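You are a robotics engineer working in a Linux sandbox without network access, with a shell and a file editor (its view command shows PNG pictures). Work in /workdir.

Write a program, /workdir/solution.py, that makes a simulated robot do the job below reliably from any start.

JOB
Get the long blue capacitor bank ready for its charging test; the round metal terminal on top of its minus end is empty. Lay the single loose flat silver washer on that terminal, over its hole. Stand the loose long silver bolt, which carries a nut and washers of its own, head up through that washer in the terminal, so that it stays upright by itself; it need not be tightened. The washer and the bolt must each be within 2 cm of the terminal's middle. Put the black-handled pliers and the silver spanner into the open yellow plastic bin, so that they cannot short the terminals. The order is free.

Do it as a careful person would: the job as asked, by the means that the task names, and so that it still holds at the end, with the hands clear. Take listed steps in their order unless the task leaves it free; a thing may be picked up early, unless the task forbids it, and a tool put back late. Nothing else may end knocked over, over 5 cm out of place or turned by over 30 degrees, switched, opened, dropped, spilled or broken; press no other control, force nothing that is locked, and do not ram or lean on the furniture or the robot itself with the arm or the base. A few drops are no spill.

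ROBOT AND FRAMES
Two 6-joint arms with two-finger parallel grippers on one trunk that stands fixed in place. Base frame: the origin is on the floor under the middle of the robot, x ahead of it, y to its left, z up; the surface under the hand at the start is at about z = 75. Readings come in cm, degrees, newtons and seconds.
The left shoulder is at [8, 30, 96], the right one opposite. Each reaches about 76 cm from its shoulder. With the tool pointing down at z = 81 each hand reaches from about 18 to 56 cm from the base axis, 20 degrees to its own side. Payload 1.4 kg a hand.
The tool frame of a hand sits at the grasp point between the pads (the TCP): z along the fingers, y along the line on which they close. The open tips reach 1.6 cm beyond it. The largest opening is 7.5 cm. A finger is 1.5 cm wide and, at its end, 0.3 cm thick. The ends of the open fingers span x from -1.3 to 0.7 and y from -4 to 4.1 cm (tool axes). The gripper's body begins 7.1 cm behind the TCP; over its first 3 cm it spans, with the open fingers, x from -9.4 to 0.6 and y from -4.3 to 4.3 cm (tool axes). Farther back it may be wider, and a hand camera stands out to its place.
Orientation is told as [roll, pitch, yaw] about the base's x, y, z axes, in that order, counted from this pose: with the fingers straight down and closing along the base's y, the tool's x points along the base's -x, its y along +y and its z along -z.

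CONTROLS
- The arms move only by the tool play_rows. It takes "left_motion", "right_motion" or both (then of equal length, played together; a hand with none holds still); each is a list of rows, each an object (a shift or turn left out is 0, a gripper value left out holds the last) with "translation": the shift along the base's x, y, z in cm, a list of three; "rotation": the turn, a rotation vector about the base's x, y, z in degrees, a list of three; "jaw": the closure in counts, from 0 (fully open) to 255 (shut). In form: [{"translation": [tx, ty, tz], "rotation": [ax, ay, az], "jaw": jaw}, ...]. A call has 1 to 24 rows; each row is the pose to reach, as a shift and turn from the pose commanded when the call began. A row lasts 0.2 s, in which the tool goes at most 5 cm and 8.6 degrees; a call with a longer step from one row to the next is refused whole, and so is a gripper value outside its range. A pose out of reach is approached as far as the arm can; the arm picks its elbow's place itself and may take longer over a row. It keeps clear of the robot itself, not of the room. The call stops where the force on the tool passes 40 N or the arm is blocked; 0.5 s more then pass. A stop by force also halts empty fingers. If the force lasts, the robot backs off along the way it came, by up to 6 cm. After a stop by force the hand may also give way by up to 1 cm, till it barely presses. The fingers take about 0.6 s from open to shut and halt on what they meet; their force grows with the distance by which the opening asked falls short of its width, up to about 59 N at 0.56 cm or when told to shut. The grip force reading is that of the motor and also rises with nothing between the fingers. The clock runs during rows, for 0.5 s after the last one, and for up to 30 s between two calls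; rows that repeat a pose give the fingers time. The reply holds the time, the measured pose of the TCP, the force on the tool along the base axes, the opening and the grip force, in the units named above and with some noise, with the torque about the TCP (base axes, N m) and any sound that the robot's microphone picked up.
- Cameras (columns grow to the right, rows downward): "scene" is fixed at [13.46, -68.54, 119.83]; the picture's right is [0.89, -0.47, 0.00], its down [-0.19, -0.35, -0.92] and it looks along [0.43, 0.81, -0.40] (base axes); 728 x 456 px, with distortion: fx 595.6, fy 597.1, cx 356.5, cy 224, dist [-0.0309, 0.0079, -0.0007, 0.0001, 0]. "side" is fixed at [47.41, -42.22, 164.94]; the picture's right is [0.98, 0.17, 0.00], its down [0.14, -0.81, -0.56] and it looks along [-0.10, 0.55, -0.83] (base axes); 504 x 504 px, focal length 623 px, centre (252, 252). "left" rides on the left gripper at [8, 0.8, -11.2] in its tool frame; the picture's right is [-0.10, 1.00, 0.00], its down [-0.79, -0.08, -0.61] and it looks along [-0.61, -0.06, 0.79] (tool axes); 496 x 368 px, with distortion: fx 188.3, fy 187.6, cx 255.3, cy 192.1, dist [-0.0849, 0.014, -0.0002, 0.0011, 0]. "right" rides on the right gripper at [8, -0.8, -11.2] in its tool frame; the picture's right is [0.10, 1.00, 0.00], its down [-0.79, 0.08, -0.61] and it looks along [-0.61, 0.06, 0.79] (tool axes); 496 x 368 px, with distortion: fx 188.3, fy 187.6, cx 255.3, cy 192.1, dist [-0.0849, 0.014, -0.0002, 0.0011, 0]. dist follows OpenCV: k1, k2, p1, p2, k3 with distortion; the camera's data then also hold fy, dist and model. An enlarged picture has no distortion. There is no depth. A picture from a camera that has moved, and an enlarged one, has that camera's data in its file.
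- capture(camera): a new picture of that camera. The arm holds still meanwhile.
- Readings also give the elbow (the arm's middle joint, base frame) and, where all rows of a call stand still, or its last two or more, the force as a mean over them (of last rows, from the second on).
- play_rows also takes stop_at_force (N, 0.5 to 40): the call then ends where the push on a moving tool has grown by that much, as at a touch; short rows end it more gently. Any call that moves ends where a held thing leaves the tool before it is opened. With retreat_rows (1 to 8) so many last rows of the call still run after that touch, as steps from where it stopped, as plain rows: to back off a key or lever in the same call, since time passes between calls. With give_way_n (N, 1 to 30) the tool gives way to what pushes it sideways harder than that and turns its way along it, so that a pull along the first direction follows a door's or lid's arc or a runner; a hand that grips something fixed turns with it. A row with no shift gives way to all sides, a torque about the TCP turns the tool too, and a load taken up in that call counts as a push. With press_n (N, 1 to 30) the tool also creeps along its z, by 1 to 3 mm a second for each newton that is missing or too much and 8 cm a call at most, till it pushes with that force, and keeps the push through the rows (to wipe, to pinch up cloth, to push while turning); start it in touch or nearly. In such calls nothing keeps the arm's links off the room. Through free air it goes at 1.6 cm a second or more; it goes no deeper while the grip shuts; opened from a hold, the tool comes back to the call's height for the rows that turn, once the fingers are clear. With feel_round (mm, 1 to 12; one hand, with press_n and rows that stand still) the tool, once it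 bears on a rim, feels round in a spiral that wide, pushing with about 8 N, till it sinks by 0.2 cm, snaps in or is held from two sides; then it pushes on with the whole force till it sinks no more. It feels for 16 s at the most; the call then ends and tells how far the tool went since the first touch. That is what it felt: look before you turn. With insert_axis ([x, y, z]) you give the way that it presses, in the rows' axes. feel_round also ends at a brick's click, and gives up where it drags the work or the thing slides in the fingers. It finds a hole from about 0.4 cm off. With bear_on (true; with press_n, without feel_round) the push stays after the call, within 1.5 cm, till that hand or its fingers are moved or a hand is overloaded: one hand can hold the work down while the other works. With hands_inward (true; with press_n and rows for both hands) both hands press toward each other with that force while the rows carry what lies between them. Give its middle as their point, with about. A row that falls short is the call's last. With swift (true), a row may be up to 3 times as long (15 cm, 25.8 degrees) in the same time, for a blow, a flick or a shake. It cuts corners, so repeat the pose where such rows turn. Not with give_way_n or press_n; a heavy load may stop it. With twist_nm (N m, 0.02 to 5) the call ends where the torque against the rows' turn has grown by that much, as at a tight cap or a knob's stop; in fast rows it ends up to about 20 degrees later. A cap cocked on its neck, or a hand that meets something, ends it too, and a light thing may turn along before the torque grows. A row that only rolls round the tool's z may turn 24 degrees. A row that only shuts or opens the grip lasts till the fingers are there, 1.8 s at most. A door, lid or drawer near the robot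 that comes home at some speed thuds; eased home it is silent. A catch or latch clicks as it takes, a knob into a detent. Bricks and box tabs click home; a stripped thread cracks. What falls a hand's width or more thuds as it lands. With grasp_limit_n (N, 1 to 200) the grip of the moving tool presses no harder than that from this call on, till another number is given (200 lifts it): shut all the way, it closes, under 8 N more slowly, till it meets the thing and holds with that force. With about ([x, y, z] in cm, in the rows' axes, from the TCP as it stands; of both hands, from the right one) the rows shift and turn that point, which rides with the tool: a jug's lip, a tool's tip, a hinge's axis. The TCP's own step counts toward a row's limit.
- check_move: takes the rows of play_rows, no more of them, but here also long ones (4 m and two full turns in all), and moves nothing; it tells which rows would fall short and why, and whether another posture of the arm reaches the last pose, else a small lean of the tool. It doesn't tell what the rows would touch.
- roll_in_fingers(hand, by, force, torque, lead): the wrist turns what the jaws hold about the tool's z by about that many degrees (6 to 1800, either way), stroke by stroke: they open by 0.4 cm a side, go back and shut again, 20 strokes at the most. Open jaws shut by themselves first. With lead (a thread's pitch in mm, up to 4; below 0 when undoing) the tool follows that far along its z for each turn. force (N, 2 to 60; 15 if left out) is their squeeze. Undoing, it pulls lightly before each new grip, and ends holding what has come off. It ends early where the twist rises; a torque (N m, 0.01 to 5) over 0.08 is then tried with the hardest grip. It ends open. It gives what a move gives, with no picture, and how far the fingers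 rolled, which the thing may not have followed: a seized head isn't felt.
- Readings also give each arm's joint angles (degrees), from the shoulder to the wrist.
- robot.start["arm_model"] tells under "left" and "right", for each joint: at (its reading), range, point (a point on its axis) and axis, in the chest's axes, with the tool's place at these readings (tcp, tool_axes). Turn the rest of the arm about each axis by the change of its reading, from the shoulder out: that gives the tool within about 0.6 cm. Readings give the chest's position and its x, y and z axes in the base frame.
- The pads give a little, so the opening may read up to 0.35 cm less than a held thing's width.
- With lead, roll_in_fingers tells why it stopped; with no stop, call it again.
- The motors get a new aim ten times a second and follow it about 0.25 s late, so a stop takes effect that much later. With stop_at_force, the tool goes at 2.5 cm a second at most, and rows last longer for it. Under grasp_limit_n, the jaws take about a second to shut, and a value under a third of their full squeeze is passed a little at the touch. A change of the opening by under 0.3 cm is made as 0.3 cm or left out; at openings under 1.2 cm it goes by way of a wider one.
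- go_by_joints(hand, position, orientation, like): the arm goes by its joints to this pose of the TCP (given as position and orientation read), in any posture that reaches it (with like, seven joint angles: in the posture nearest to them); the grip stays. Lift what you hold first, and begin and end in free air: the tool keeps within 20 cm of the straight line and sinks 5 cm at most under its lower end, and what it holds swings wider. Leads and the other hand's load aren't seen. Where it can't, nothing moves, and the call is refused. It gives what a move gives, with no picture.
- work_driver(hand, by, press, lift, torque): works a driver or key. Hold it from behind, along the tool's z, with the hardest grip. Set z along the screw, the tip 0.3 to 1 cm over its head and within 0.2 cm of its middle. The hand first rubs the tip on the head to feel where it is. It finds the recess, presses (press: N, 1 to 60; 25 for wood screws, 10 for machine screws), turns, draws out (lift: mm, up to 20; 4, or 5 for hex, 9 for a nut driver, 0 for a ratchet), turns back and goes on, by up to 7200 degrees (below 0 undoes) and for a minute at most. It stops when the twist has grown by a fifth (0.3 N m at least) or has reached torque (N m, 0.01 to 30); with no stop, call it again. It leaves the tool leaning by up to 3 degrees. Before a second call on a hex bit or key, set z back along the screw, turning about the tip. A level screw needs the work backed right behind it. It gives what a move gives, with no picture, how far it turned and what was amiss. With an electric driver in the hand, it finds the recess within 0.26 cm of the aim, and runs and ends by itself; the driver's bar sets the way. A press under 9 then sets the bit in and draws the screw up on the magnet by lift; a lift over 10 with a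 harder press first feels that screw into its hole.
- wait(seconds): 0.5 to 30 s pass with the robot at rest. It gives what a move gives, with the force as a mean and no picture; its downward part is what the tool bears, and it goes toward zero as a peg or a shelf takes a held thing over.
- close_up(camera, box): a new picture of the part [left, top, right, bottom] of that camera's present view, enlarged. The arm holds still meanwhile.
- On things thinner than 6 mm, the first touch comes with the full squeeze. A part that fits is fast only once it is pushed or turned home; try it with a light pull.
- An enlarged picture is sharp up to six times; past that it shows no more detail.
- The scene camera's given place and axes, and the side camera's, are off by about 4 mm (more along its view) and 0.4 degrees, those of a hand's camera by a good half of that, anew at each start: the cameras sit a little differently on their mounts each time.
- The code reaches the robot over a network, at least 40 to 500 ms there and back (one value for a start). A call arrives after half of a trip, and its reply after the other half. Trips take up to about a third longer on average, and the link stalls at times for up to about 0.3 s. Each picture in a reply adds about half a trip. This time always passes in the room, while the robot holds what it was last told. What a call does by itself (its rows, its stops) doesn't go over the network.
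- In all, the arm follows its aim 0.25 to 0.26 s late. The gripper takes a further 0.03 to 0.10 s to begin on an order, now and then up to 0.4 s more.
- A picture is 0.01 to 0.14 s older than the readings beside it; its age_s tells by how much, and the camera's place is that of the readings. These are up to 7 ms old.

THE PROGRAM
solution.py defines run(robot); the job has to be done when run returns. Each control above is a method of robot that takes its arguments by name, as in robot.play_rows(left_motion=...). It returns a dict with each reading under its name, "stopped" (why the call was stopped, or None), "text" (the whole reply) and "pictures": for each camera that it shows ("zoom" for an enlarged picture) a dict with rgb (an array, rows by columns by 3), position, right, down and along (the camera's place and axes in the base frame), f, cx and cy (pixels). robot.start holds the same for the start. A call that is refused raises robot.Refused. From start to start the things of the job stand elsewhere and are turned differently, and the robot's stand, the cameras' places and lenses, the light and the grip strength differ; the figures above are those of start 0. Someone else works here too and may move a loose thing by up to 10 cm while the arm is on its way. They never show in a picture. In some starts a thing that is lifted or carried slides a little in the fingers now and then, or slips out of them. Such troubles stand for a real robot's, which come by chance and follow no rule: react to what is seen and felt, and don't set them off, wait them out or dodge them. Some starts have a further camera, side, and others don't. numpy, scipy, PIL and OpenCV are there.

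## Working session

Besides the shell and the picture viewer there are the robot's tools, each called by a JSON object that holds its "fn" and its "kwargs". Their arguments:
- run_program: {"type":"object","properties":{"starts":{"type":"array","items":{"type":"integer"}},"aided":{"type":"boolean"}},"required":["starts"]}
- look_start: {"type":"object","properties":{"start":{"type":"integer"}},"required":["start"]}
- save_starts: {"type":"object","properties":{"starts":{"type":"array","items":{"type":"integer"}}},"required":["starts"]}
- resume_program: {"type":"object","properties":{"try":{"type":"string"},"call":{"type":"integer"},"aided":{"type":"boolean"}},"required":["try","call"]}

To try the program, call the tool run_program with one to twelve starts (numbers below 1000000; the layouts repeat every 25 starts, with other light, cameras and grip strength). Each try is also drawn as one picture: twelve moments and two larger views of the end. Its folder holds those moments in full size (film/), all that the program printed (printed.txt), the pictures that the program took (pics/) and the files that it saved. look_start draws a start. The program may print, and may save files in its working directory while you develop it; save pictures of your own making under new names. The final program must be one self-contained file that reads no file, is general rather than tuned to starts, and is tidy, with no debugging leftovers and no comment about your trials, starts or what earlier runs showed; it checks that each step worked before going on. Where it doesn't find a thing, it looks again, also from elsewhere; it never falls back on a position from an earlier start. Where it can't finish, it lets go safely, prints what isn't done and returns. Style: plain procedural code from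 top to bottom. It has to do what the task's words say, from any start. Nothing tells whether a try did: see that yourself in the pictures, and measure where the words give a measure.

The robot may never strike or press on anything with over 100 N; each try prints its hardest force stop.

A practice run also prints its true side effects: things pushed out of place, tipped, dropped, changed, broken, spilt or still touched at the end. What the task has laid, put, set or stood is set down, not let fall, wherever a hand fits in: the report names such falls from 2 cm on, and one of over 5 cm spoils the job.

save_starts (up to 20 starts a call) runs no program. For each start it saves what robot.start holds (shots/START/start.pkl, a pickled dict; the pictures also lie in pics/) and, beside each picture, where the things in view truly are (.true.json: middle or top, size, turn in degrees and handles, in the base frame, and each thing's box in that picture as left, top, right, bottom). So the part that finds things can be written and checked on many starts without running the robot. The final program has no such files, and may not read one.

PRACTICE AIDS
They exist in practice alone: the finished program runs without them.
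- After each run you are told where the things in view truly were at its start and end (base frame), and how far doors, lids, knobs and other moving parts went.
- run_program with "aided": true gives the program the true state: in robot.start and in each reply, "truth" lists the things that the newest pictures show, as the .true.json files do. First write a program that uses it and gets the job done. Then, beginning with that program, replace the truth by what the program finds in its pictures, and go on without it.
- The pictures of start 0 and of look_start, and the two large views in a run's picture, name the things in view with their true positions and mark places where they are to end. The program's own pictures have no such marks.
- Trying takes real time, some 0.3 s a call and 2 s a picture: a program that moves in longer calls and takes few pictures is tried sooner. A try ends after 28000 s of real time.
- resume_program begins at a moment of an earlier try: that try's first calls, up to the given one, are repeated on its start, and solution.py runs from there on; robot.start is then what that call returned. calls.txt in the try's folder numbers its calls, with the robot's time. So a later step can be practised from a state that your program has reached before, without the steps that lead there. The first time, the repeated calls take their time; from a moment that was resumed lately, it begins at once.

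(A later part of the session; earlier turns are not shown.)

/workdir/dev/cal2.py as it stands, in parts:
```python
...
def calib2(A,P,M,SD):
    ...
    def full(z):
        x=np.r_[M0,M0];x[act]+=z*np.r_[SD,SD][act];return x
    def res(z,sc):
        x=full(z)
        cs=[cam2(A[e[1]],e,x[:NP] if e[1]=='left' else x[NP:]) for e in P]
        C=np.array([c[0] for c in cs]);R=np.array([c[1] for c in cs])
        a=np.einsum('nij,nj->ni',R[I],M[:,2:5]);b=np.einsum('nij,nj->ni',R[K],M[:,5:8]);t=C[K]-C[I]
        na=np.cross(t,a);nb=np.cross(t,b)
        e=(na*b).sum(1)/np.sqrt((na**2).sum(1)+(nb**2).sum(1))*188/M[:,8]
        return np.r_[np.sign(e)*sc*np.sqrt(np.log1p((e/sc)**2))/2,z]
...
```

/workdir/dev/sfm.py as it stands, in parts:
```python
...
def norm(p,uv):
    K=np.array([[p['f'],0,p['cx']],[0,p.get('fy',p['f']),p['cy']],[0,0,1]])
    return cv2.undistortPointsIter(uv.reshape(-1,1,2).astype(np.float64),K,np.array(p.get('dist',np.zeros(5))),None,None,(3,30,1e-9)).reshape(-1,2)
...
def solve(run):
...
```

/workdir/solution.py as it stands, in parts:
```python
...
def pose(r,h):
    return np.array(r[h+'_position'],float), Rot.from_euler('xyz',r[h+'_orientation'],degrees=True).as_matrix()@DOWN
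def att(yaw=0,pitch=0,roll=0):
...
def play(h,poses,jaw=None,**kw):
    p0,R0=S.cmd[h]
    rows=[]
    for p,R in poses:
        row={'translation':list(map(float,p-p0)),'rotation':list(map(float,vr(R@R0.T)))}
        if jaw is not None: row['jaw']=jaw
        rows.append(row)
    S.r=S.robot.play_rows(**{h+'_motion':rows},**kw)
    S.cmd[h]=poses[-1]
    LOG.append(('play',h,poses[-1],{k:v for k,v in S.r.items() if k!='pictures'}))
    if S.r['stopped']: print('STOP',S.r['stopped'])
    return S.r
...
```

```bash
cd /workdir; mkdir -p src; cat > src/a_head.py <<'E'
"""Washer and bolt onto the bank's empty terminal; pliers and spanner into the bin.

Lengths are in cm and angles in degrees. A pose is a pair (position, rotation matrix).
Poses are true ones, in the base frame, unless they are called "read".
"""
from types import SimpleNamespace

import cv2
import numpy as np
from scipy.optimize import least_squares, minimize
from scipy.spatial.transform import Rotation

UP = np.array([0.0, 0.0, 1.0])
TOOL_DOWN = np.diag([-1.0, 1.0, -1.0])
JOINTS = [0, 1, 3, 4, 5, 6]                                 # the third reading is a dummy
JOINT_LAG = np.array([0.17, 0.6, 0.35, 0.4, 0.3, 0.3])      # how far friction holds a joint back
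FULL_OPENING = 7.5


class Failed(Exception):
    """A step could not be done."""


# ---------------------------------------------------------------- geometry

def turn(vector):
    return cv2.Rodrigues(np.radians(np.asarray(vector, float)))[0]


def turn_vector(rotation):
    return Rotation.from_matrix(rotation).as_rotvec(degrees=True)


def attitude(yaw, pitch=0.0, roll=0.0):
    """Tool rotation; with pitch the fingers lean from straight down toward the heading yaw."""
    return turn([0, 0, yaw]) @ turn([0, -pitch, 0]) @ turn([roll, 0, 0]) @ TOOL_DOWN


def heading(yaw):
    return np.array([np.cos(np.radians(yaw)), np.sin(np.radians(yaw)), 0.0])


def bearing(vector):
    return np.degrees(np.arctan2(vector[1], vector[0]))


def unit(vector):
    return vector / np.linalg.norm(vector, axis=-1, keepdims=True)


def nearest_rotation(columns):
    u, _, v = np.linalg.svd(np.array(columns, float).T)
    return u @ v


def between(start, end, step, swing):
    """Poses from start (left out) to end on a straight line."""
    shift, vector = end[0] - start[0], turn_vector(end[1] @ start[1].T)
    count = int(max(np.linalg.norm(shift) / step, np.linalg.norm(vector) / swing)) + 1
    return [(start[0] + shift * k / count, turn(vector * k / count) @ start[1])
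            for k in range(1, count + 1)]


E
cat > src/b_arm.py <<'E'
# ---------------------------------------------------------------- arms

def make_hand(robot, name):
    start = robot.start
    model = start["arm_model"][name]
    chest, axes = np.array(start["chest position"]), nearest_rotation(start["chest axes"])
    hand = SimpleNamespace(
        robot=robot, name=name, reading=start,
        home=np.array(model["at"])[JOINTS], limits=np.array(model["range"])[JOINTS],
        pivots=np.array(model["point"])[JOINTS] @ axes.T + chest,
        axes=unit(np.array(model["axis"])[JOINTS] @ axes.T),
        tcp=axes @ model["tcp"] + chest, tool=axes @ nearest_rotation(model["tool_axes"]),
        offsets=np.zeros(6), sag=np.zeros(6), base_shift=np.zeros(3),
        mount_shift=np.zeros(3), mount_turn=np.eye(3), holding=None)
    hand.aim = position, rotation = read_pose(hand)
    picture = start["pictures"][name]
    hand.lens = {key: picture[key] for key in ("f", "fy", "cx", "cy", "dist")}
    hand.frame = picture["rgb"].shape[1::-1]
    hand.camera = (rotation.T @ (picture["position"] - position), rotation.T @ picture_axes(picture))
    return hand


def read_pose(hand):
    angles = hand.reading[hand.name + "_orientation"]
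    return (np.array(hand.reading[hand.name + "_position"], float),
            Rotation.from_euler("xyz", angles, degrees=True).as_matrix() @ TOOL_DOWN)


def read_joints(hand):
    return np.array(hand.reading[hand.name + "_joint angles"])[JOINTS]


def opening(hand):
    return hand.reading[hand.name + "_width"]


def forward(hand, joints):
    """Tool pose, and each joint's pivot and axis, at these joint angles."""
    rotation, shift, pivots, axes = np.eye(3), np.zeros(3), [], []
    for pivot, axis, angle in zip(hand.pivots, hand.axes, joints - hand.home):
        pivots.append(rotation @ pivot + shift)
        axes.append(rotation @ axis)
        rotation = rotation @ turn(axis * angle)
        shift = pivots[-1] - rotation @ pivot
    return rotation @ hand.tcp + shift, rotation @ hand.tool, np.array(pivots), np.array(axes)


def inverse(hand, pose, joints=None):
    """Joint angles for a pose, or None where it is out of reach."""
    if joints is None:
        joints = hand.home.copy()
    weight = np.array([1, 1, 1, 0.3, 0.3, 0.3])
    for _ in range(25):
        position, rotation, pivots, axes = forward(hand, joints)
        swing = np.degrees(cv2.Rodrigues(pose[1] @ rotation.T)[0].ravel())
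        error = weight * np.r_[pose[0] - position, swing]
        if np.abs(error).max() < 0.002:
            return joints
        jacobian = weight[:, None] * np.c_[np.radians(np.cross(axes, position - pivots)), axes].T
        step = np.linalg.solve(jacobian.T @ jacobian + 1e-5 * np.eye(6), jacobian.T @ error)
        joints = np.clip(joints + step * min(1, 20 / np.abs(step).max()), *hand.limits.T)
    return None


def pose_error(hand, joints):
    """Shift and turn from the read pose of the tool to its true pose at these joint readings."""
    position, rotation, pivots, axes = forward(hand, joints)
    hand_weight = position + rotation @ [-4.4, 0, -14]
    load = np.cross(hand_weight - pivots, axes)[:, 2] / 40
    true_position, true_rotation = forward(hand, joints + hand.offsets + hand.sag * load)[:2]
    return true_position + hand.base_shift - position, true_rotation @ rotation.T


def to_true(hand, pose, joints):
    shift, rotation = pose_error(hand, joints)
    return pose[0] + shift, rotation @ pose[1]


def to_read(hand, pose):
    """The read pose and joint readings at which the tool truly has this pose, or None."""
    joints, read = inverse(hand, pose), pose
    for _ in range(2):
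        if joints is None:
            return None
        shift, rotation = pose_error(hand, joints)
        read = (pose[0] - shift, rotation.T @ pose[1])
        joints = inverse(hand, read, joints)
    return None if joints is None else (read, joints)


def reach_margin(hand, pose):
    """Degrees left to the nearest joint limit at a pose; negative where it is out of reach."""
    found = to_read(hand, pose)
    if found is None:
        return -1.0
    return min((found[1] - hand.limits[:, 0]).min(), (hand.limits[:, 1] - found[1]).min())


def tool_pose(hand):
    return to_true(hand, read_pose(hand), read_joints(hand))


def play(hand, poses, jaw=None, **options):
    """Sends read poses as rows. Tells whether they all ran."""
    for first in range(0, len(poses), 24):
        rows = [{"translation": (position - hand.aim[0]).tolist(),
                 "rotation": turn_vector(rotation @ hand.aim[1].T).tolist(),
                 **({} if jaw is None else {"jaw": jaw})}
                for position, rotation in poses[first:first + 24]]
        hand.reading = hand.robot.play_rows(**{hand.name + "_motion": rows}, **options)
        if hand.reading["stopped"] or "out of reach" in hand.reading["text"]:
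            hand.aim = read_pose(hand)
            return False
        hand.aim = poses[first + len(rows) - 1]
    return True


def move(hand, *waypoints, step=3.0, **options):
    """Goes on straight lines through true poses. Tells whether it got through."""
    poses = [hand.aim]
    for waypoint in waypoints:
        found = to_read(hand, waypoint)
        if found is None:
            raise Failed("a pose is out of reach")
        poses += between(poses[-1], found[0], step, min(7.0, 3 * step))
    return play(hand, poses[1:] + poses[-1:], **options)


def settle(hand, pose, point=np.zeros(3), tolerance=(0.06, 0.12), tries=8):
    """Nudges the joints past their friction till a point of the tool lies where the pose puts it.

    The tolerances are sideways and in height. Returns what is left of the way.
    """
    found = to_read(hand, pose)
    if found is None:
        raise Failed("a pose is out of reach")
    read, goal = found
    push = JOINT_LAG.copy()
    for attempt in range(tries + 1):
        position, rotation = read_pose(hand)
        left = read[0] + read[1] @ point - position - rotation @ point
        if attempt == tries or (np.hypot(*left[:2]) < tolerance[0] and abs(left[2]) < tolerance[1]):
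            break
        behind = goal - inverse_near(hand, (position, rotation), goal)
        if attempt:
            stuck = (behind * before > 0) & (np.abs(behind) > 0.08)
            push = np.clip(push * np.where(stuck, 1.2, 0.85), 0.6 * JOINT_LAG, 2 * JOINT_LAG)
        before = behind
        beyond = forward(hand, goal + np.sign(behind) * push * (np.abs(behind) > 0.08))[:2]
        play(hand, between(hand.aim, beyond, 1.0, 3.0) + [beyond, read])
    return left


def inverse_near(hand, pose, joints):
    found = inverse(hand, pose, joints)
    return read_joints(hand) if found is None else found


def set_jaw(hand, width, force=200):
    """Opens or shuts the fingers to a width, pressing no harder than the force."""
    jaw = int(round(255 * (1 - width / FULL_OPENING)))
    play(hand, [hand.aim] * 4, jaw=jaw, grasp_limit_n=force)
    return opening(hand)


E
cat > src/c_cam.py <<'E'
# ---------------------------------------------------------------- cameras

def picture_axes(picture):
    return nearest_rotation([picture["right"], picture["down"], picture["along"]])


def make_view(picture):
    return SimpleNamespace(
        rgb=picture["rgb"], position=np.array(picture["position"], float), axes=picture_axes(picture),
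        focal=np.array([picture["f"], picture.get("fy", picture["f"])]),
        centre=np.array([picture["cx"], picture["cy"]]), dist=np.array(picture.get("dist", np.zeros(5))),
        hand=None)


def place_view(view):
    """Gives a hand camera's view the true poses of the tool and of the camera."""
    hand = view.hand
    view.tool = position, rotation = to_true(hand, view.read, view.joints)
    view.position = position + rotation @ (hand.camera[0] + hand.mount_shift)
    view.axes = rotation @ hand.mount_turn @ hand.camera[1]


def hand_view(hand, picture):
    view = make_view(picture)
    rotation = view.axes @ hand.camera[1].T
    view.hand, view.joints, view.opening = hand, read_joints(hand), opening(hand)
    view.read = (view.position - rotation @ hand.camera[0], rotation)
    place_view(view)
    return view


def look(hand, target=None, radius=0.0):
    """A picture from the hand's camera: the whole view, or enlarged to a radius round a target."""
    if target is None:
        return hand_view(hand, hand.robot.capture(camera=hand.name)["pictures"][hand.name])
    position, rotation = tool_pose(hand)
    whole = SimpleNamespace(
        position=position + rotation @ (hand.camera[0] + hand.mount_shift),
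        axes=rotation @ hand.mount_turn @ hand.camera[1],
        focal=np.array([hand.lens["f"], hand.lens["fy"]]),
        centre=np.array([hand.lens["cx"], hand.lens["cy"]]), dist=np.array(hand.lens["dist"]))
    frame = np.array(hand.frame, float)
    height = hand.lens["f"] * radius / np.linalg.norm(target - whole.position)
    half = frame / frame[1] * np.clip(height, frame[1] / 12, frame[1] / 2.05)
    middle = np.clip(project(whole, target), half, frame - half)
    box = [int(round(edge)) for edge in (*(middle - half), *(middle + half))]
    return hand_view(hand, hand.robot.close_up(camera=hand.name, box=box)["pictures"]["zoom"])


def project(view, points):
    """Pixels of points; those behind the camera or far outside its view land far off the picture."""
    local = (points - view.position) @ view.axes
    plane = local[..., :2] / np.maximum(local[..., 2:], 1e-3)
    if view.dist.any():
        k1, k2, p1, p2 = view.dist[:4]
        plane = np.clip(plane, -3, 3)
        x, y = plane[..., 0], plane[..., 1]
        r2 = x * x + y * y
        gain = 1 + k1 * r2 + k2 * r2 * r2
        plane = np.stack([x * gain + 2 * p1 * x * y + p2 * (r2 + 2 * x * x),
                          y * gain + 2 * p2 * x * y + p1 * (r2 + 2 * y * y)], axis=-1)
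    return np.clip(plane * view.focal + view.centre, -9999, 9999)


def sight_lines(view, pixels):
    """Directions of pixels in the camera's own axes, scaled to a depth of one."""
    plane = (np.asarray(pixels, float).reshape(-1, 1, 2) - view.centre) / view.focal
    plane = cv2.undistortPointsIter(plane, np.eye(3), view.dist, None, None, (3, 30, 1e-9))
    return np.c_[plane.reshape(-1, 2), np.ones(len(plane))]


def at_height(view, pixels, height):
    lines = sight_lines(view, pixels) @ view.axes.T
    return view.position + lines * (height - view.position[2]) / lines[:, 2:]


# ---------------------------------------------------------------- calibration

# Finger sections in the tool frame: z, x of the edge away from the camera, thickness.
FINGER = np.array([[1.6, -0.3, 0.25], [0.5, -1.3, 0.55], [-1.8, -3.3, 1.2], [-3.7, -5.5, 1.9], [-5.5, -9.0, 2.6]])
FINGER_EDGE = 0.7                                           # x of the edge toward the camera


def own_hand_mask(view):
    """255 where a hand camera sees the room, 0 where it sees its own gripper."""
    mask = np.full(view.rgb.shape[:2], 255, np.uint8)
    if view.hand is None:
        return mask
    parts = [[(x, y, z) for x in (-9.4, 1.0) for y in (-6.4, 6.4) for z in (-5.6, -10.5)],
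             [(x, y, z) for x in (-7.5, -1.0) for y in (-3.5, 3.5) for z in (-10.0, -17.0)]]
    for side in (-1, 1):
        corners = [[(x, side * (view.opening / 2 + y), z) for x in (back, FINGER_EDGE + 0.2) for y in (-0.15, thick + 0.2)]
                   for z, back, thick in FINGER + [0.25, 0, 0]]
        parts += [upper + lower for upper, lower in zip(corners, corners[1:])]
    for part in parts:
        pixels = project(view, view.tool[0] + np.array(part) @ view.tool[1].T)
        cv2.fillConvexPoly(mask, cv2.convexHull(np.int32(pixels)), 0)
    return cv2.erode(mask, np.ones((5, 5), np.uint8))


def feature_matches(views):
    """Rows of: both views' numbers, both sight lines, and the match's uncertainty in pixels."""
    sift, features, rows = cv2.SIFT_create(contrastThreshold=0.02, enable_precise_upscale=True), [], []
    for view in views:
        grey = (255 * (cv2.cvtColor(view.rgb, cv2.COLOR_RGB2GRAY) / 255) ** 0.6).astype(np.uint8)
        points, words = sift.detectAndCompute(grey, own_hand_mask(view))
        features.append((sight_lines(view, [point.pt for point in points]),
                         np.sqrt(words / words.sum(1, keepdims=True)), np.array([point.size for point in points])))
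    for i, (lines_i, words_i, sizes_i) in enumerate(features):
        for j, (lines_j, words_j, sizes_j) in enumerate(features[:i]):
            likeness = words_i @ words_j.T
            best, ranked = likeness.argmax(1), np.sort(likeness, axis=1)
            clear = 1 - ranked[:, -1] < 0.5 * (1 - ranked[:, -2])
            a = np.flatnonzero(clear & (likeness.argmax(0)[best] == np.arange(len(best))))
            if len(a) >= 12:
                b = best[a]
                rows.append(np.c_[[i] * len(a), [j] * len(a), lines_i[a], lines_j[b],
                                  0.3 + 0.025 * (sizes_i[a] + sizes_j[b])])
    return np.vstack(rows) if rows else np.zeros((0, 9))


def calibrate(hands, views):
    """Finds the joint offsets, sag and camera mounts with which the views' sight lines meet."""
    matches = feature_matches(views)
    first, second = matches[:, 0].astype(int), matches[:, 1].astype(int)
    mounts = [hand.mount_shift.copy() for hand in hands]

    def apply(values):
        for hand, mount, own in zip(hands, mounts, values.reshape(len(hands), -1)):
            hand.offsets = own[:6] * [0.5, 0.7, 0.8, 3, 3, 3]
            hand.sag = np.r_[0, [0.2, 0.4, 2.0, 1.0] + own[6:10] * [0.3, 0.6, 1.0, 0.8], 0]
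            hand.mount_shift, hand.mount_turn = mount + MOUNT_SD * own[10:13], turn(0.2 * own[13:16])
            hand.base_shift = np.zeros(3)
            hand.base_shift = 0.25 * own[16:19] - pose_error(hand, hand.home)[0]
        for view in views:
            place_view(view)

    def misses(values):
        apply(values)
        positions, axes = np.array([view.position for view in views]), np.array([view.axes for view in views])
        a = np.einsum("nij,nj->ni", axes[first], matches[:, 2:5])
        b = np.einsum("nij,nj->ni", axes[second], matches[:, 5:8])
        base = positions[second] - positions[first]
        across_a, across_b = np.cross(base, a), np.cross(base, b)
        spread = np.sqrt((across_a ** 2).sum(1) + (across_b ** 2).sum(1))
        return (across_a * b).sum(1) / spread * views[0].focal[0] / matches[:, 8]

    def residuals(values, scale):
        miss = misses(values)
        return np.r_[np.sign(miss) * scale * np.sqrt(np.log1p((miss / scale) ** 2)) / 2, values]

    values = np.zeros(19 * len(hands))
    for scale, tolerance in ((10, 1e-2), (3, 1e-3), (1, 1e-5)):
        values = least_squares(residuals, values, args=(scale,), ftol=tolerance).x
    met = np.abs(misses(values)) < 1.5
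    owner = np.array([hands.index(view.hand) for view in views])
    return [int((met & (owner[first] == k) & (owner[second] == k)).sum()) for k in range(len(hands))]


MOUNT_SD = 0.2

# Survey poses of the left hand (x, y, z, yaw, pitch, roll); the right hand's are mirrored.
SURVEY = [(30, 30, 100, 0, 0, 0), (30, 19, 100, -10, 0, 0), (27, 7, 100, -25, 3, 0), (32, 12, 100, -55, 8, 0),
          (37, 19, 101, -30, 14, 10), (44, 18, 99, -15, 36, 0), (43, 7, 102, -15, 26, -8), (37, 9, 100, 18, 15, 0),
          (32, 14, 100, 45, 8, 0), (26, 22, 98, 12, 14, 0)]


def survey(hand):
    side, views = np.sign(hand.tcp[1]), []
    for x, y, z, yaw, pitch, roll in SURVEY:
        move(hand, (np.array([x, side * y, z], float), attitude(side * yaw, pitch, side * roll)), step=4.0)
        views.append(look(hand))
    park(hand)
    return views


def park(hand):
    side = np.sign(hand.tcp[1])
    move(hand, (np.array([28.0, side * 32, 101.0]), attitude(0, 10)), step=4.0)


E
cat > dev/dbg.py <<'E'
import pickle
LOG=[]
_look=look
def look(hand,target=None,radius=0.0,tag=None):
    v=_look(hand,target,radius);v.tag=tag or TAG[0];v.target=target;LOG.append(v);return v
TAG=['']
def truth(robot,name):
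    for t in robot.start['truth']:
        if t['name']==name:return t
def save(robot,**extra):
    out=[]
    for v in LOG:
        d=dict(vars(v));h=d.pop('hand');d['hand']=SimpleNamespace(**{k:x for k,x in vars(h).items() if k not in('robot','reading')}) if h else None
        out.append(SimpleNamespace(**d))
    pickle.dump(dict(views=out,truth=robot.start.get('truth'),**extra),open('log.pkl','wb'))
np.set_printoptions(precision=2,suppress=True,linewidth=200)
E
cat > dev/e4.py <<'E'
def run(robot):
    hands=L,Rt=make_hand(robot,'left'),make_hand(robot,'right')
    for h in hands: move(h,(h.tcp+[0,0,6],h.tool),(np.array([h.tcp[0]-3,h.tcp[1],100]),attitude(0,8)))
    TAG[0]='survey';views=survey(L)+survey(Rt)
    print(calibrate(list(hands),views))
    for h in hands:print(h.offsets,h.sag,h.mount_shift,turn_vector(h.mount_turn),h.base_shift)
    W=np.array(truth(robot,'washer')['centre']);B=np.array(truth(robot,'minus terminal bolt')['centre']);T=W+[-7.2,8.2,14.2]
    A=np.array([.7,0,1.6])
    def at(h,X,R,tip=A):move(h,(np.array(X)-R@tip,R))
    def tips(h):
        for w in(7.5,4,0):
            set_jaw(h,w,20);p,R=tool_pose(h);look(h,p+R@[.7,0,.8],4 if w>5 else 2.3,'tips')
    at(L,T+[-3,-8,10],attitude(-15,36));tips(L);set_jaw(L,4)
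    for d,pi in((9,35),(4,30)):
        at(L,T+[0,0,d],attitude(-15,pi));look(L,T,3.5,'term')
    at(L,W+[-4,0,22],attitude(0,25));look(L,W,9,'washer')
    for d in(12,3):
        at(L,W+[0,0,d],attitude(0,25));look(L,W,3,'washer')
    at(L,W+[0,0,12],attitude(0,25));at(L,W+[-4,0,22],attitude(0,25))
    at(L,B+[0,-3,21],attitude(-30,15));look(L,B,8,'bolt')
    for d in(12,6.5):
        at(L,B+[0,0,d],attitude(-40,30));look(L,B,4.5,'bolt')
    at(L,B+[0,0,20],attitude(-30,20));park(L)
    at(Rt,[40,-22,100],attitude(0,36));tips(Rt);set_jaw(Rt,7.5)
    Sp=np.array(truth(robot,'spanner')['centre']);P=np.array(truth(robot,'pliers')['centre'])
    at(Rt,Sp+[4,0,20],attitude(0,0));look(Rt,Sp,10,'spanner')
    at(Rt,Sp+[0,0,18],attitude(70,5));look(Rt,Sp,10,'spanner')
    at(Rt,P+[0,-2,20],attitude(70,22));look(Rt,P,10,'pliers')
    park(Rt)
    s=make_view(robot.start['pictures']['side']);u,v=project(s,np.array(truth(robot,'parts bin')['centre']))
    z=make_view(robot.close_up(camera='side',box=[int(max(u-100,0)),int(max(v-100,0)),int(min(u+100,503)),int(min(v+100,503))])['pictures']['zoom']);z.tag='bin';LOG.append(z)
    save(robot)
E
cat > mk.sh <<'E'
#!/bin/bash
cd /workdir; cat src/[a-y]_*.py dev/dbg.py dev/$1.py > solution.py
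E
./mk.sh e4; python3 - <<'E'
import pickle,sys
sys.path.insert(0,'/workdir')
from solution import *
r=SimpleNamespace(start=pickle.load(open('/workdir/shots/3/start.pkl','rb')))
h=make_hand(r,'left')
print([round(reach_margin(h,(np.array(s[:3],float),attitude(*s[3:])))) for s in SURVEY])
v=hand_view(h,r.start['pictures']['left']);m=own_hand_mask(v)
im=v.rgb[...,::-1].copy();im[m==0]=im[m==0]//2+np.uint8([0,0,90]);cv2.imwrite('/tmp/m.png',im)
E
```

```text
[8, 8, 8, 13, 20, 51, 28, 13, 9, 21]
```

View /tmp/m.png

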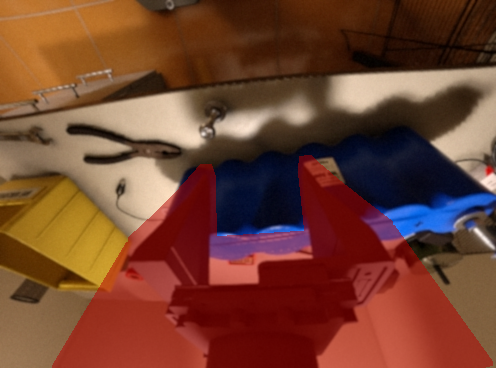

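```bash
cd /workdir; ls; cat mk.sh; cat src/a_head.py src/b_arm.py
```

```text
dev
layouts.py
mk.sh
pics
runs
shots
solution.py
src
start0
tools
#!/bin/bash
cd /workdir; cat src/[a-y]_*.py dev/dbg.py dev/$1.py > solution.py
"""Washer and bolt onto the bank's empty terminal; pliers and spanner into the bin.

Lengths are in cm and angles in degrees. A pose is a pair (position, rotation matrix).
Poses are true ones, in the base frame, unless they are called "read".
"""
from types import SimpleNamespace

import cv2
import numpy as np
from scipy.optimize import least_squares, minimize
from scipy.spatial.transform import Rotation

UP = np.array([0.0, 0.0, 1.0])
TOOL_DOWN = np.diag([-1.0, 1.0, -1.0])
JOINTS = [0, 1, 3, 4, 5, 6]                                 # the third reading is a dummy
JOINT_LAG = np.array([0.17, 0.6, 0.35, 0.4, 0.3, 0.3])      # how far friction holds a joint back
FULL_OPENING = 7.5


class Failed(Exception):
    """A step could not be done."""


# ---------------------------------------------------------------- geometry

def turn(vector):
    return cv2.Rodrigues(np.radians(np.asarray(vector, float)))[0]


def turn_vector(rotation):
    return Rotation.from_matrix(rotation).as_rotvec(degrees=True)


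def attitude(yaw, pitch=0.0, roll=0.0):
    """Tool rotation; with pitch the fingers lean from straight down toward the heading yaw."""
    return turn([0, 0, yaw]) @ turn([0, -pitch, 0]) @ turn([roll, 0, 0]) @ TOOL_DOWN


def heading(yaw):
    return np.array([np.cos(np.radians(yaw)), np.sin(np.radians(yaw)), 0.0])


def bearing(vector):
    return np.degrees(np.arctan2(vector[1], vector[0]))


def unit(vector):
    return vector / np.linalg.norm(vector, axis=-1, keepdims=True)


def nearest_rotation(columns):
    u, _, v = np.linalg.svd(np.array(columns, float).T)
    return u @ v


def between(start, end, step, swing):
    """Poses from start (left out) to end on a straight line."""
    shift, vector = end[0] - start[0], turn_vector(end[1] @ start[1].T)
    count = int(max(np.linalg.norm(shift) / step, np.linalg.norm(vector) / swing)) + 1
    return [(start[0] + shift * k / count, turn(vector * k / count) @ start[1])
            for k in range(1, count + 1)]


# ---------------------------------------------------------------- arms

def make_hand(robot, name):
    start = robot.start
    model = start["arm_model"][name]
    chest, axes = np.array(start["chest position"]), nearest_rotation(start["chest axes"])
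    hand = SimpleNamespace(
        robot=robot, name=name, reading=start,
        home=np.array(model["at"])[JOINTS], limits=np.array(model["range"])[JOINTS],
        pivots=np.array(model["point"])[JOINTS] @ axes.T + chest,
        axes=unit(np.array(model["axis"])[JOINTS] @ axes.T),
        tcp=axes @ model["tcp"] + chest, tool=axes @ nearest_rotation(model["tool_axes"]),
        offsets=np.zeros(6), sag=np.zeros(6), base_shift=np.zeros(3),
        mount_shift=np.zeros(3), mount_turn=np.eye(3), holding=None)
    hand.aim = position, rotation = read_pose(hand)
    picture = start["pictures"][name]
    hand.lens = {key: picture[key] for key in ("f", "fy", "cx", "cy", "dist")}
    hand.frame = picture["rgb"].shape[1::-1]
    hand.camera = (rotation.T @ (picture["position"] - position), rotation.T @ picture_axes(picture))
    return hand


def read_pose(hand):
    angles = hand.reading[hand.name + "_orientation"]
    return (np.array(hand.reading[hand.name + "_position"], float),
            Rotation.from_euler("xyz", angles, degrees=True).as_matrix() @ TOOL_DOWN)


def read_joints(hand):
    return np.array(hand.reading[hand.name + "_joint angles"])[JOINTS]


def opening(hand):
    return hand.reading[hand.name + "_width"]


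def forward(hand, joints):
    """Tool pose, and each joint's pivot and axis, at these joint angles."""
    rotation, shift, pivots, axes = np.eye(3), np.zeros(3), [], []
    for pivot, axis, angle in zip(hand.pivots, hand.axes, joints - hand.home):
        pivots.append(rotation @ pivot + shift)
        axes.append(rotation @ axis)
        rotation = rotation @ turn(axis * angle)
        shift = pivots[-1] - rotation @ pivot
    return rotation @ hand.tcp + shift, rotation @ hand.tool, np.array(pivots), np.array(axes)


def inverse(hand, pose, joints=None):
    """Joint angles for a pose, or None where it is out of reach."""
    if joints is None:
        joints = hand.home.copy()
    weight = np.array([1, 1, 1, 0.3, 0.3, 0.3])
    for _ in range(25):
        position, rotation, pivots, axes = forward(hand, joints)
        swing = np.degrees(cv2.Rodrigues(pose[1] @ rotation.T)[0].ravel())
        error = weight * np.r_[pose[0] - position, swing]
        if np.abs(error).max() < 0.002:
            return joints
        jacobian = weight[:, None] * np.c_[np.radians(np.cross(axes, position - pivots)), axes].T
        step = np.linalg.solve(jacobian.T @ jacobian + 1e-5 * np.eye(6), jacobian.T @ error)
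        joints = np.clip(joints + step * min(1, 20 / np.abs(step).max()), *hand.limits.T)
    return None


def pose_error(hand, joints):
    """Shift and turn from the read pose of the tool to its true pose at these joint readings."""
    position, rotation, pivots, axes = forward(hand, joints)
    hand_weight = position + rotation @ [-4.4, 0, -14]
    load = np.cross(hand_weight - pivots, axes)[:, 2] / 40
    true_position, true_rotation = forward(hand, joints + hand.offsets + hand.sag * load)[:2]
    return true_position + hand.base_shift - position, true_rotation @ rotation.T


def to_true(hand, pose, joints):
    shift, rotation = pose_error(hand, joints)
    return pose[0] + shift, rotation @ pose[1]


def to_read(hand, pose):
    """The read pose and joint readings at which the tool truly has this pose, or None."""
    joints, read = inverse(hand, pose), pose
    for _ in range(2):
        if joints is None:
            return None
        shift, rotation = pose_error(hand, joints)
        read = (pose[0] - shift, rotation.T @ pose[1])
        joints = inverse(hand, read, joints)
    return None if joints is None else (read, joints)


def reach_margin(hand, pose):
    """Degrees left to the nearest joint limit at a pose; negative where it is out of reach."""
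    found = to_read(hand, pose)
    if found is None:
        return -1.0
    return min((found[1] - hand.limits[:, 0]).min(), (hand.limits[:, 1] - found[1]).min())


def tool_pose(hand):
    return to_true(hand, read_pose(hand), read_joints(hand))


def play(hand, poses, jaw=None, **options):
    """Sends read poses as rows. Tells whether they all ran."""
    for first in range(0, len(poses), 24):
        rows = [{"translation": (position - hand.aim[0]).tolist(),
                 "rotation": turn_vector(rotation @ hand.aim[1].T).tolist(),
                 **({} if jaw is None else {"jaw": jaw})}
                for position, rotation in poses[first:first + 24]]
        hand.reading = hand.robot.play_rows(**{hand.name + "_motion": rows}, **options)
        if hand.reading["stopped"] or "out of reach" in hand.reading["text"]:
            hand.aim = read_pose(hand)
            return False
        hand.aim = poses[first + len(rows) - 1]
    return True


def move(hand, *waypoints, step=3.0, **options):
    """Goes on straight lines through true poses. Tells whether it got through."""
    poses = [hand.aim]
    for waypoint in waypoints:
        found = to_read(hand, waypoint)
        if found is None:
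            raise Failed("a pose is out of reach")
        poses += between(poses[-1], found[0], step, min(7.0, 3 * step))
    return play(hand, poses[1:] + poses[-1:], **options)


def settle(hand, pose, point=np.zeros(3), tolerance=(0.06, 0.12), tries=8):
    """Nudges the joints past their friction till a point of the tool lies where the pose puts it.

    The tolerances are sideways and in height. Returns what is left of the way.
    """
    found = to_read(hand, pose)
    if found is None:
        raise Failed("a pose is out of reach")
    read, goal = found
    push = JOINT_LAG.copy()
    for attempt in range(tries + 1):
        position, rotation = read_pose(hand)
        left = read[0] + read[1] @ point - position - rotation @ point
        if attempt == tries or (np.hypot(*left[:2]) < tolerance[0] and abs(left[2]) < tolerance[1]):
            break
        behind = goal - inverse_near(hand, (position, rotation), goal)
        if attempt:
            stuck = (behind * before > 0) & (np.abs(behind) > 0.08)
            push = np.clip(push * np.where(stuck, 1.2, 0.85), 0.6 * JOINT_LAG, 2 * JOINT_LAG)
        before = behind
        beyond = forward(hand, goal + np.sign(behind) * push * (np.abs(behind) > 0.08))[:2]
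        play(hand, between(hand.aim, beyond, 1.0, 3.0) + [beyond, read])
    return left


def inverse_near(hand, pose, joints):
    found = inverse(hand, pose, joints)
    return read_joints(hand) if found is None else found


def set_jaw(hand, width, force=200):
    """Opens or shuts the fingers to a width, pressing no harder than the force."""
    jaw = int(round(255 * (1 - width / FULL_OPENING)))
    play(hand, [hand.aim] * 4, jaw=jaw, grasp_limit_n=force)
    return opening(hand)
```

```bash
cd /workdir; cat src/c_cam.py dev/dbg.py dev/e4.py
```

```text
# ---------------------------------------------------------------- cameras

def picture_axes(picture):
    return nearest_rotation([picture["right"], picture["down"], picture["along"]])


def make_view(picture):
    return SimpleNamespace(
        rgb=picture["rgb"], position=np.array(picture["position"], float), axes=picture_axes(picture),
        focal=np.array([picture["f"], picture.get("fy", picture["f"])]),
        centre=np.array([picture["cx"], picture["cy"]]), dist=np.array(picture.get("dist", np.zeros(5))),
        hand=None)


def place_view(view):
    """Gives a hand camera's view the true poses of the tool and of the camera."""
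    hand = view.hand
    view.tool = position, rotation = to_true(hand, view.read, view.joints)
    view.position = position + rotation @ (hand.camera[0] + hand.mount_shift)
    view.axes = rotation @ hand.mount_turn @ hand.camera[1]


def hand_view(hand, picture):
    view = make_view(picture)
    rotation = view.axes @ hand.camera[1].T
    view.hand, view.joints, view.opening = hand, read_joints(hand), opening(hand)
    view.read = (view.position - rotation @ hand.camera[0], rotation)
    place_view(view)
    return view


def look(hand, target=None, radius=0.0):
    """A picture from the hand's camera: the whole view, or enlarged to a radius round a target."""
    if target is None:
        return hand_view(hand, hand.robot.capture(camera=hand.name)["pictures"][hand.name])
    position, rotation = tool_pose(hand)
    whole = SimpleNamespace(
        position=position + rotation @ (hand.camera[0] + hand.mount_shift),
        axes=rotation @ hand.mount_turn @ hand.camera[1],
        focal=np.array([hand.lens["f"], hand.lens["fy"]]),
        centre=np.array([hand.lens["cx"], hand.lens["cy"]]), dist=np.array(hand.lens["dist"]))
    frame = np.array(hand.frame, float)
    height = hand.lens["f"] * radius / np.linalg.norm(target - whole.position)
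    half = frame / frame[1] * np.clip(height, frame[1] / 12, frame[1] / 2.05)
    middle = np.clip(project(whole, target), half, frame - half)
    box = [int(round(edge)) for edge in (*(middle - half), *(middle + half))]
    return hand_view(hand, hand.robot.close_up(camera=hand.name, box=box)["pictures"]["zoom"])


def project(view, points):
    """Pixels of points; those behind the camera or far outside its view land far off the picture."""
    local = (points - view.position) @ view.axes
    plane = local[..., :2] / np.maximum(local[..., 2:], 1e-3)
    if view.dist.any():
        k1, k2, p1, p2 = view.dist[:4]
        plane = np.clip(plane, -3, 3)
        x, y = plane[..., 0], plane[..., 1]
        r2 = x * x + y * y
        gain = 1 + k1 * r2 + k2 * r2 * r2
        plane = np.stack([x * gain + 2 * p1 * x * y + p2 * (r2 + 2 * x * x),
                          y * gain + 2 * p2 * x * y + p1 * (r2 + 2 * y * y)], axis=-1)
    return np.clip(plane * view.focal + view.centre, -9999, 9999)


def sight_lines(view, pixels):
    """Directions of pixels in the camera's own axes, scaled to a depth of one."""
    plane = (np.asarray(pixels, float).reshape(-1, 1, 2) - view.centre) / view.focal
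    plane = cv2.undistortPointsIter(plane, np.eye(3), view.dist, None, None, (3, 30, 1e-9))
    return np.c_[plane.reshape(-1, 2), np.ones(len(plane))]


def at_height(view, pixels, height):
    lines = sight_lines(view, pixels) @ view.axes.T
    return view.position + lines * (height - view.position[2]) / lines[:, 2:]


# ---------------------------------------------------------------- calibration

# Finger sections in the tool frame: z, x of the edge away from the camera, thickness.
FINGER = np.array([[1.6, -0.3, 0.25], [0.5, -1.3, 0.55], [-1.8, -3.3, 1.2], [-3.7, -5.5, 1.9], [-5.5, -9.0, 2.6]])
FINGER_EDGE = 0.7                                           # x of the edge toward the camera


def own_hand_mask(view):
    """255 where a hand camera sees the room, 0 where it sees its own gripper."""
    mask = np.full(view.rgb.shape[:2], 255, np.uint8)
    if view.hand is None:
        return mask
    parts = [[(x, y, z) for x in (-9.4, 1.0) for y in (-6.4, 6.4) for z in (-5.6, -10.5)],
             [(x, y, z) for x in (-7.5, -1.0) for y in (-3.5, 3.5) for z in (-10.0, -17.0)]]
    for side in (-1, 1):
        corners = [[(x, side * (view.opening / 2 + y), z) for x in (back, FINGER_EDGE + 0.2) for y in (-0.15, thick + 0.2)]
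                   for z, back, thick in FINGER + [0.25, 0, 0]]
        parts += [upper + lower for upper, lower in zip(corners, corners[1:])]
    for part in parts:
        pixels = project(view, view.tool[0] + np.array(part) @ view.tool[1].T)
        cv2.fillConvexPoly(mask, cv2.convexHull(np.int32(pixels)), 0)
    return cv2.erode(mask, np.ones((5, 5), np.uint8))


def feature_matches(views):
    """Rows of: both views' numbers, both sight lines, and the match's uncertainty in pixels."""
    sift, features, rows = cv2.SIFT_create(contrastThreshold=0.02, enable_precise_upscale=True), [], []
    for view in views:
        grey = (255 * (cv2.cvtColor(view.rgb, cv2.COLOR_RGB2GRAY) / 255) ** 0.6).astype(np.uint8)
        points, words = sift.detectAndCompute(grey, own_hand_mask(view))
        features.append((sight_lines(view, [point.pt for point in points]),
                         np.sqrt(words / words.sum(1, keepdims=True)), np.array([point.size for point in points])))
    for i, (lines_i, words_i, sizes_i) in enumerate(features):
        for j, (lines_j, words_j, sizes_j) in enumerate(features[:i]):
            likeness = words_i @ words_j.T
            best, ranked = likeness.argmax(1), np.sort(likeness, axis=1)
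            clear = 1 - ranked[:, -1] < 0.5 * (1 - ranked[:, -2])
            a = np.flatnonzero(clear & (likeness.argmax(0)[best] == np.arange(len(best))))
            if len(a) >= 12:
                b = best[a]
                rows.append(np.c_[[i] * len(a), [j] * len(a), lines_i[a], lines_j[b],
                                  0.3 + 0.025 * (sizes_i[a] + sizes_j[b])])
    return np.vstack(rows) if rows else np.zeros((0, 9))


def calibrate(hands, views):
    """Finds the joint offsets, sag and camera mounts with which the views' sight lines meet."""
    matches = feature_matches(views)
    first, second = matches[:, 0].astype(int), matches[:, 1].astype(int)
    mounts = [hand.mount_shift.copy() for hand in hands]

    def apply(values):
        for hand, mount, own in zip(hands, mounts, values.reshape(len(hands), -1)):
            hand.offsets = own[:6] * [0.5, 0.7, 0.8, 3, 3, 3]
            hand.sag = np.r_[0, [0.2, 0.4, 2.0, 1.0] + own[6:10] * [0.3, 0.6, 1.0, 0.8], 0]
            hand.mount_shift, hand.mount_turn = mount + MOUNT_SD * own[10:13], turn(0.2 * own[13:16])
            hand.base_shift = np.zeros(3)
            hand.base_shift = 0.25 * own[16:19] - pose_error(hand, hand.home)[0]
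        for view in views:
            place_view(view)

    def misses(values):
        apply(values)
        positions, axes = np.array([view.position for view in views]), np.array([view.axes for view in views])
        a = np.einsum("nij,nj->ni", axes[first], matches[:, 2:5])
        b = np.einsum("nij,nj->ni", axes[second], matches[:, 5:8])
        base = positions[second] - positions[first]
        across_a, across_b = np.cross(base, a), np.cross(base, b)
        spread = np.sqrt((across_a ** 2).sum(1) + (across_b ** 2).sum(1))
        return (across_a * b).sum(1) / spread * views[0].focal[0] / matches[:, 8]

    def residuals(values, scale):
        miss = misses(values)
        return np.r_[np.sign(miss) * scale * np.sqrt(np.log1p((miss / scale) ** 2)) / 2, values]

    values = np.zeros(19 * len(hands))
    for scale, tolerance in ((10, 1e-2), (3, 1e-3), (1, 1e-5)):
        values = least_squares(residuals, values, args=(scale,), ftol=tolerance).x
    met = np.abs(misses(values)) < 1.5
    owner = np.array([hands.index(view.hand) for view in views])
    return [int((met & (owner[first] == k) & (owner[second] == k)).sum()) for k in range(len(hands))]


MOUNT_SD = 0.2

# Survey poses of the left hand (x, y, z, yaw, pitch, roll); the right hand's are mirrored.
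SURVEY = [(30, 30, 100, 0, 0, 0), (30, 19, 100, -10, 0, 0), (27, 7, 100, -25, 3, 0), (32, 12, 100, -55, 8, 0),
          (37, 19, 101, -30, 14, 10), (44, 18, 99, -15, 36, 0), (43, 7, 102, -15, 26, -8), (37, 9, 100, 18, 15, 0),
          (32, 14, 100, 45, 8, 0), (26, 22, 98, 12, 14, 0)]


def survey(hand):
    side, views = np.sign(hand.tcp[1]), []
    for x, y, z, yaw, pitch, roll in SURVEY:
        move(hand, (np.array([x, side * y, z], float), attitude(side * yaw, pitch, side * roll)), step=4.0)
        views.append(look(hand))
    park(hand)
    return views


def park(hand):
    side = np.sign(hand.tcp[1])
    move(hand, (np.array([28.0, side * 32, 101.0]), attitude(0, 10)), step=4.0)


import pickle
LOG=[]
_look=look
def look(hand,target=None,radius=0.0,tag=None):
    v=_look(hand,target,radius);v.tag=tag or TAG[0];v.target=target;LOG.append(v);return v
TAG=['']
def truth(robot,name):
    for t in robot.start['truth']:
        if t['name']==name:return t
def save(robot,**extra):
    out=[]
    for v in LOG:
        d=dict(vars(v));h=d.pop('hand');d['hand']=SimpleNamespace(**{k:x for k,x in vars(h).items() if k not in('robot','reading')}) if h else None
        out.append(SimpleNamespace(**d))
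    pickle.dump(dict(views=out,truth=robot.start.get('truth'),**extra),open('log.pkl','wb'))
np.set_printoptions(precision=2,suppress=True,linewidth=200)
def run(robot):
    hands=L,Rt=make_hand(robot,'left'),make_hand(robot,'right')
    for h in hands: move(h,(h.tcp+[0,0,6],h.tool),(np.array([h.tcp[0]-3,h.tcp[1],100]),attitude(0,8)))
    TAG[0]='survey';views=survey(L)+survey(Rt)
    print(calibrate(list(hands),views))
    for h in hands:print(h.offsets,h.sag,h.mount_shift,turn_vector(h.mount_turn),h.base_shift)
    W=np.array(truth(robot,'washer')['centre']);B=np.array(truth(robot,'minus terminal bolt')['centre']);T=W+[-7.2,8.2,14.2]
    A=np.array([.7,0,1.6])
    def at(h,X,R,tip=A):move(h,(np.array(X)-R@tip,R))
    def tips(h):
        for w in(7.5,4,0):
            set_jaw(h,w,20);p,R=tool_pose(h);look(h,p+R@[.7,0,.8],4 if w>5 else 2.3,'tips')
    at(L,T+[-3,-8,10],attitude(-15,36));tips(L);set_jaw(L,4)
    for d,pi in((9,35),(4,30)):
        at(L,T+[0,0,d],attitude(-15,pi));look(L,T,3.5,'term')
    at(L,W+[-4,0,22],attitude(0,25));look(L,W,9,'washer')
    for d in(12,3):
        at(L,W+[0,0,d],attitude(0,25));look(L,W,3,'washer')
    at(L,W+[0,0,12],attitude(0,25));at(L,W+[-4,0,22],attitude(0,25))
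    at(L,B+[0,-3,21],attitude(-30,15));look(L,B,8,'bolt')
    for d in(12,6.5):
        at(L,B+[0,0,d],attitude(-40,30));look(L,B,4.5,'bolt')
    at(L,B+[0,0,20],attitude(-30,20));park(L)
    at(Rt,[40,-22,100],attitude(0,36));tips(Rt);set_jaw(Rt,7.5)
    Sp=np.array(truth(robot,'spanner')['centre']);P=np.array(truth(robot,'pliers')['centre'])
    at(Rt,Sp+[4,0,20],attitude(0,0));look(Rt,Sp,10,'spanner')
    at(Rt,Sp+[0,0,18],attitude(70,5));look(Rt,Sp,10,'spanner')
    at(Rt,P+[0,-2,20],attitude(70,22));look(Rt,P,10,'pliers')
    park(Rt)
    s=make_view(robot.start['pictures']['side']);u,v=project(s,np.array(truth(robot,'parts bin')['centre']))
    z=make_view(robot.close_up(camera='side',box=[int(max(u-100,0)),int(max(v-100,0)),int(min(u+100,503)),int(min(v+100,503))])['pictures']['zoom']);z.tag='bin';LOG.append(z)
    save(robot)
```

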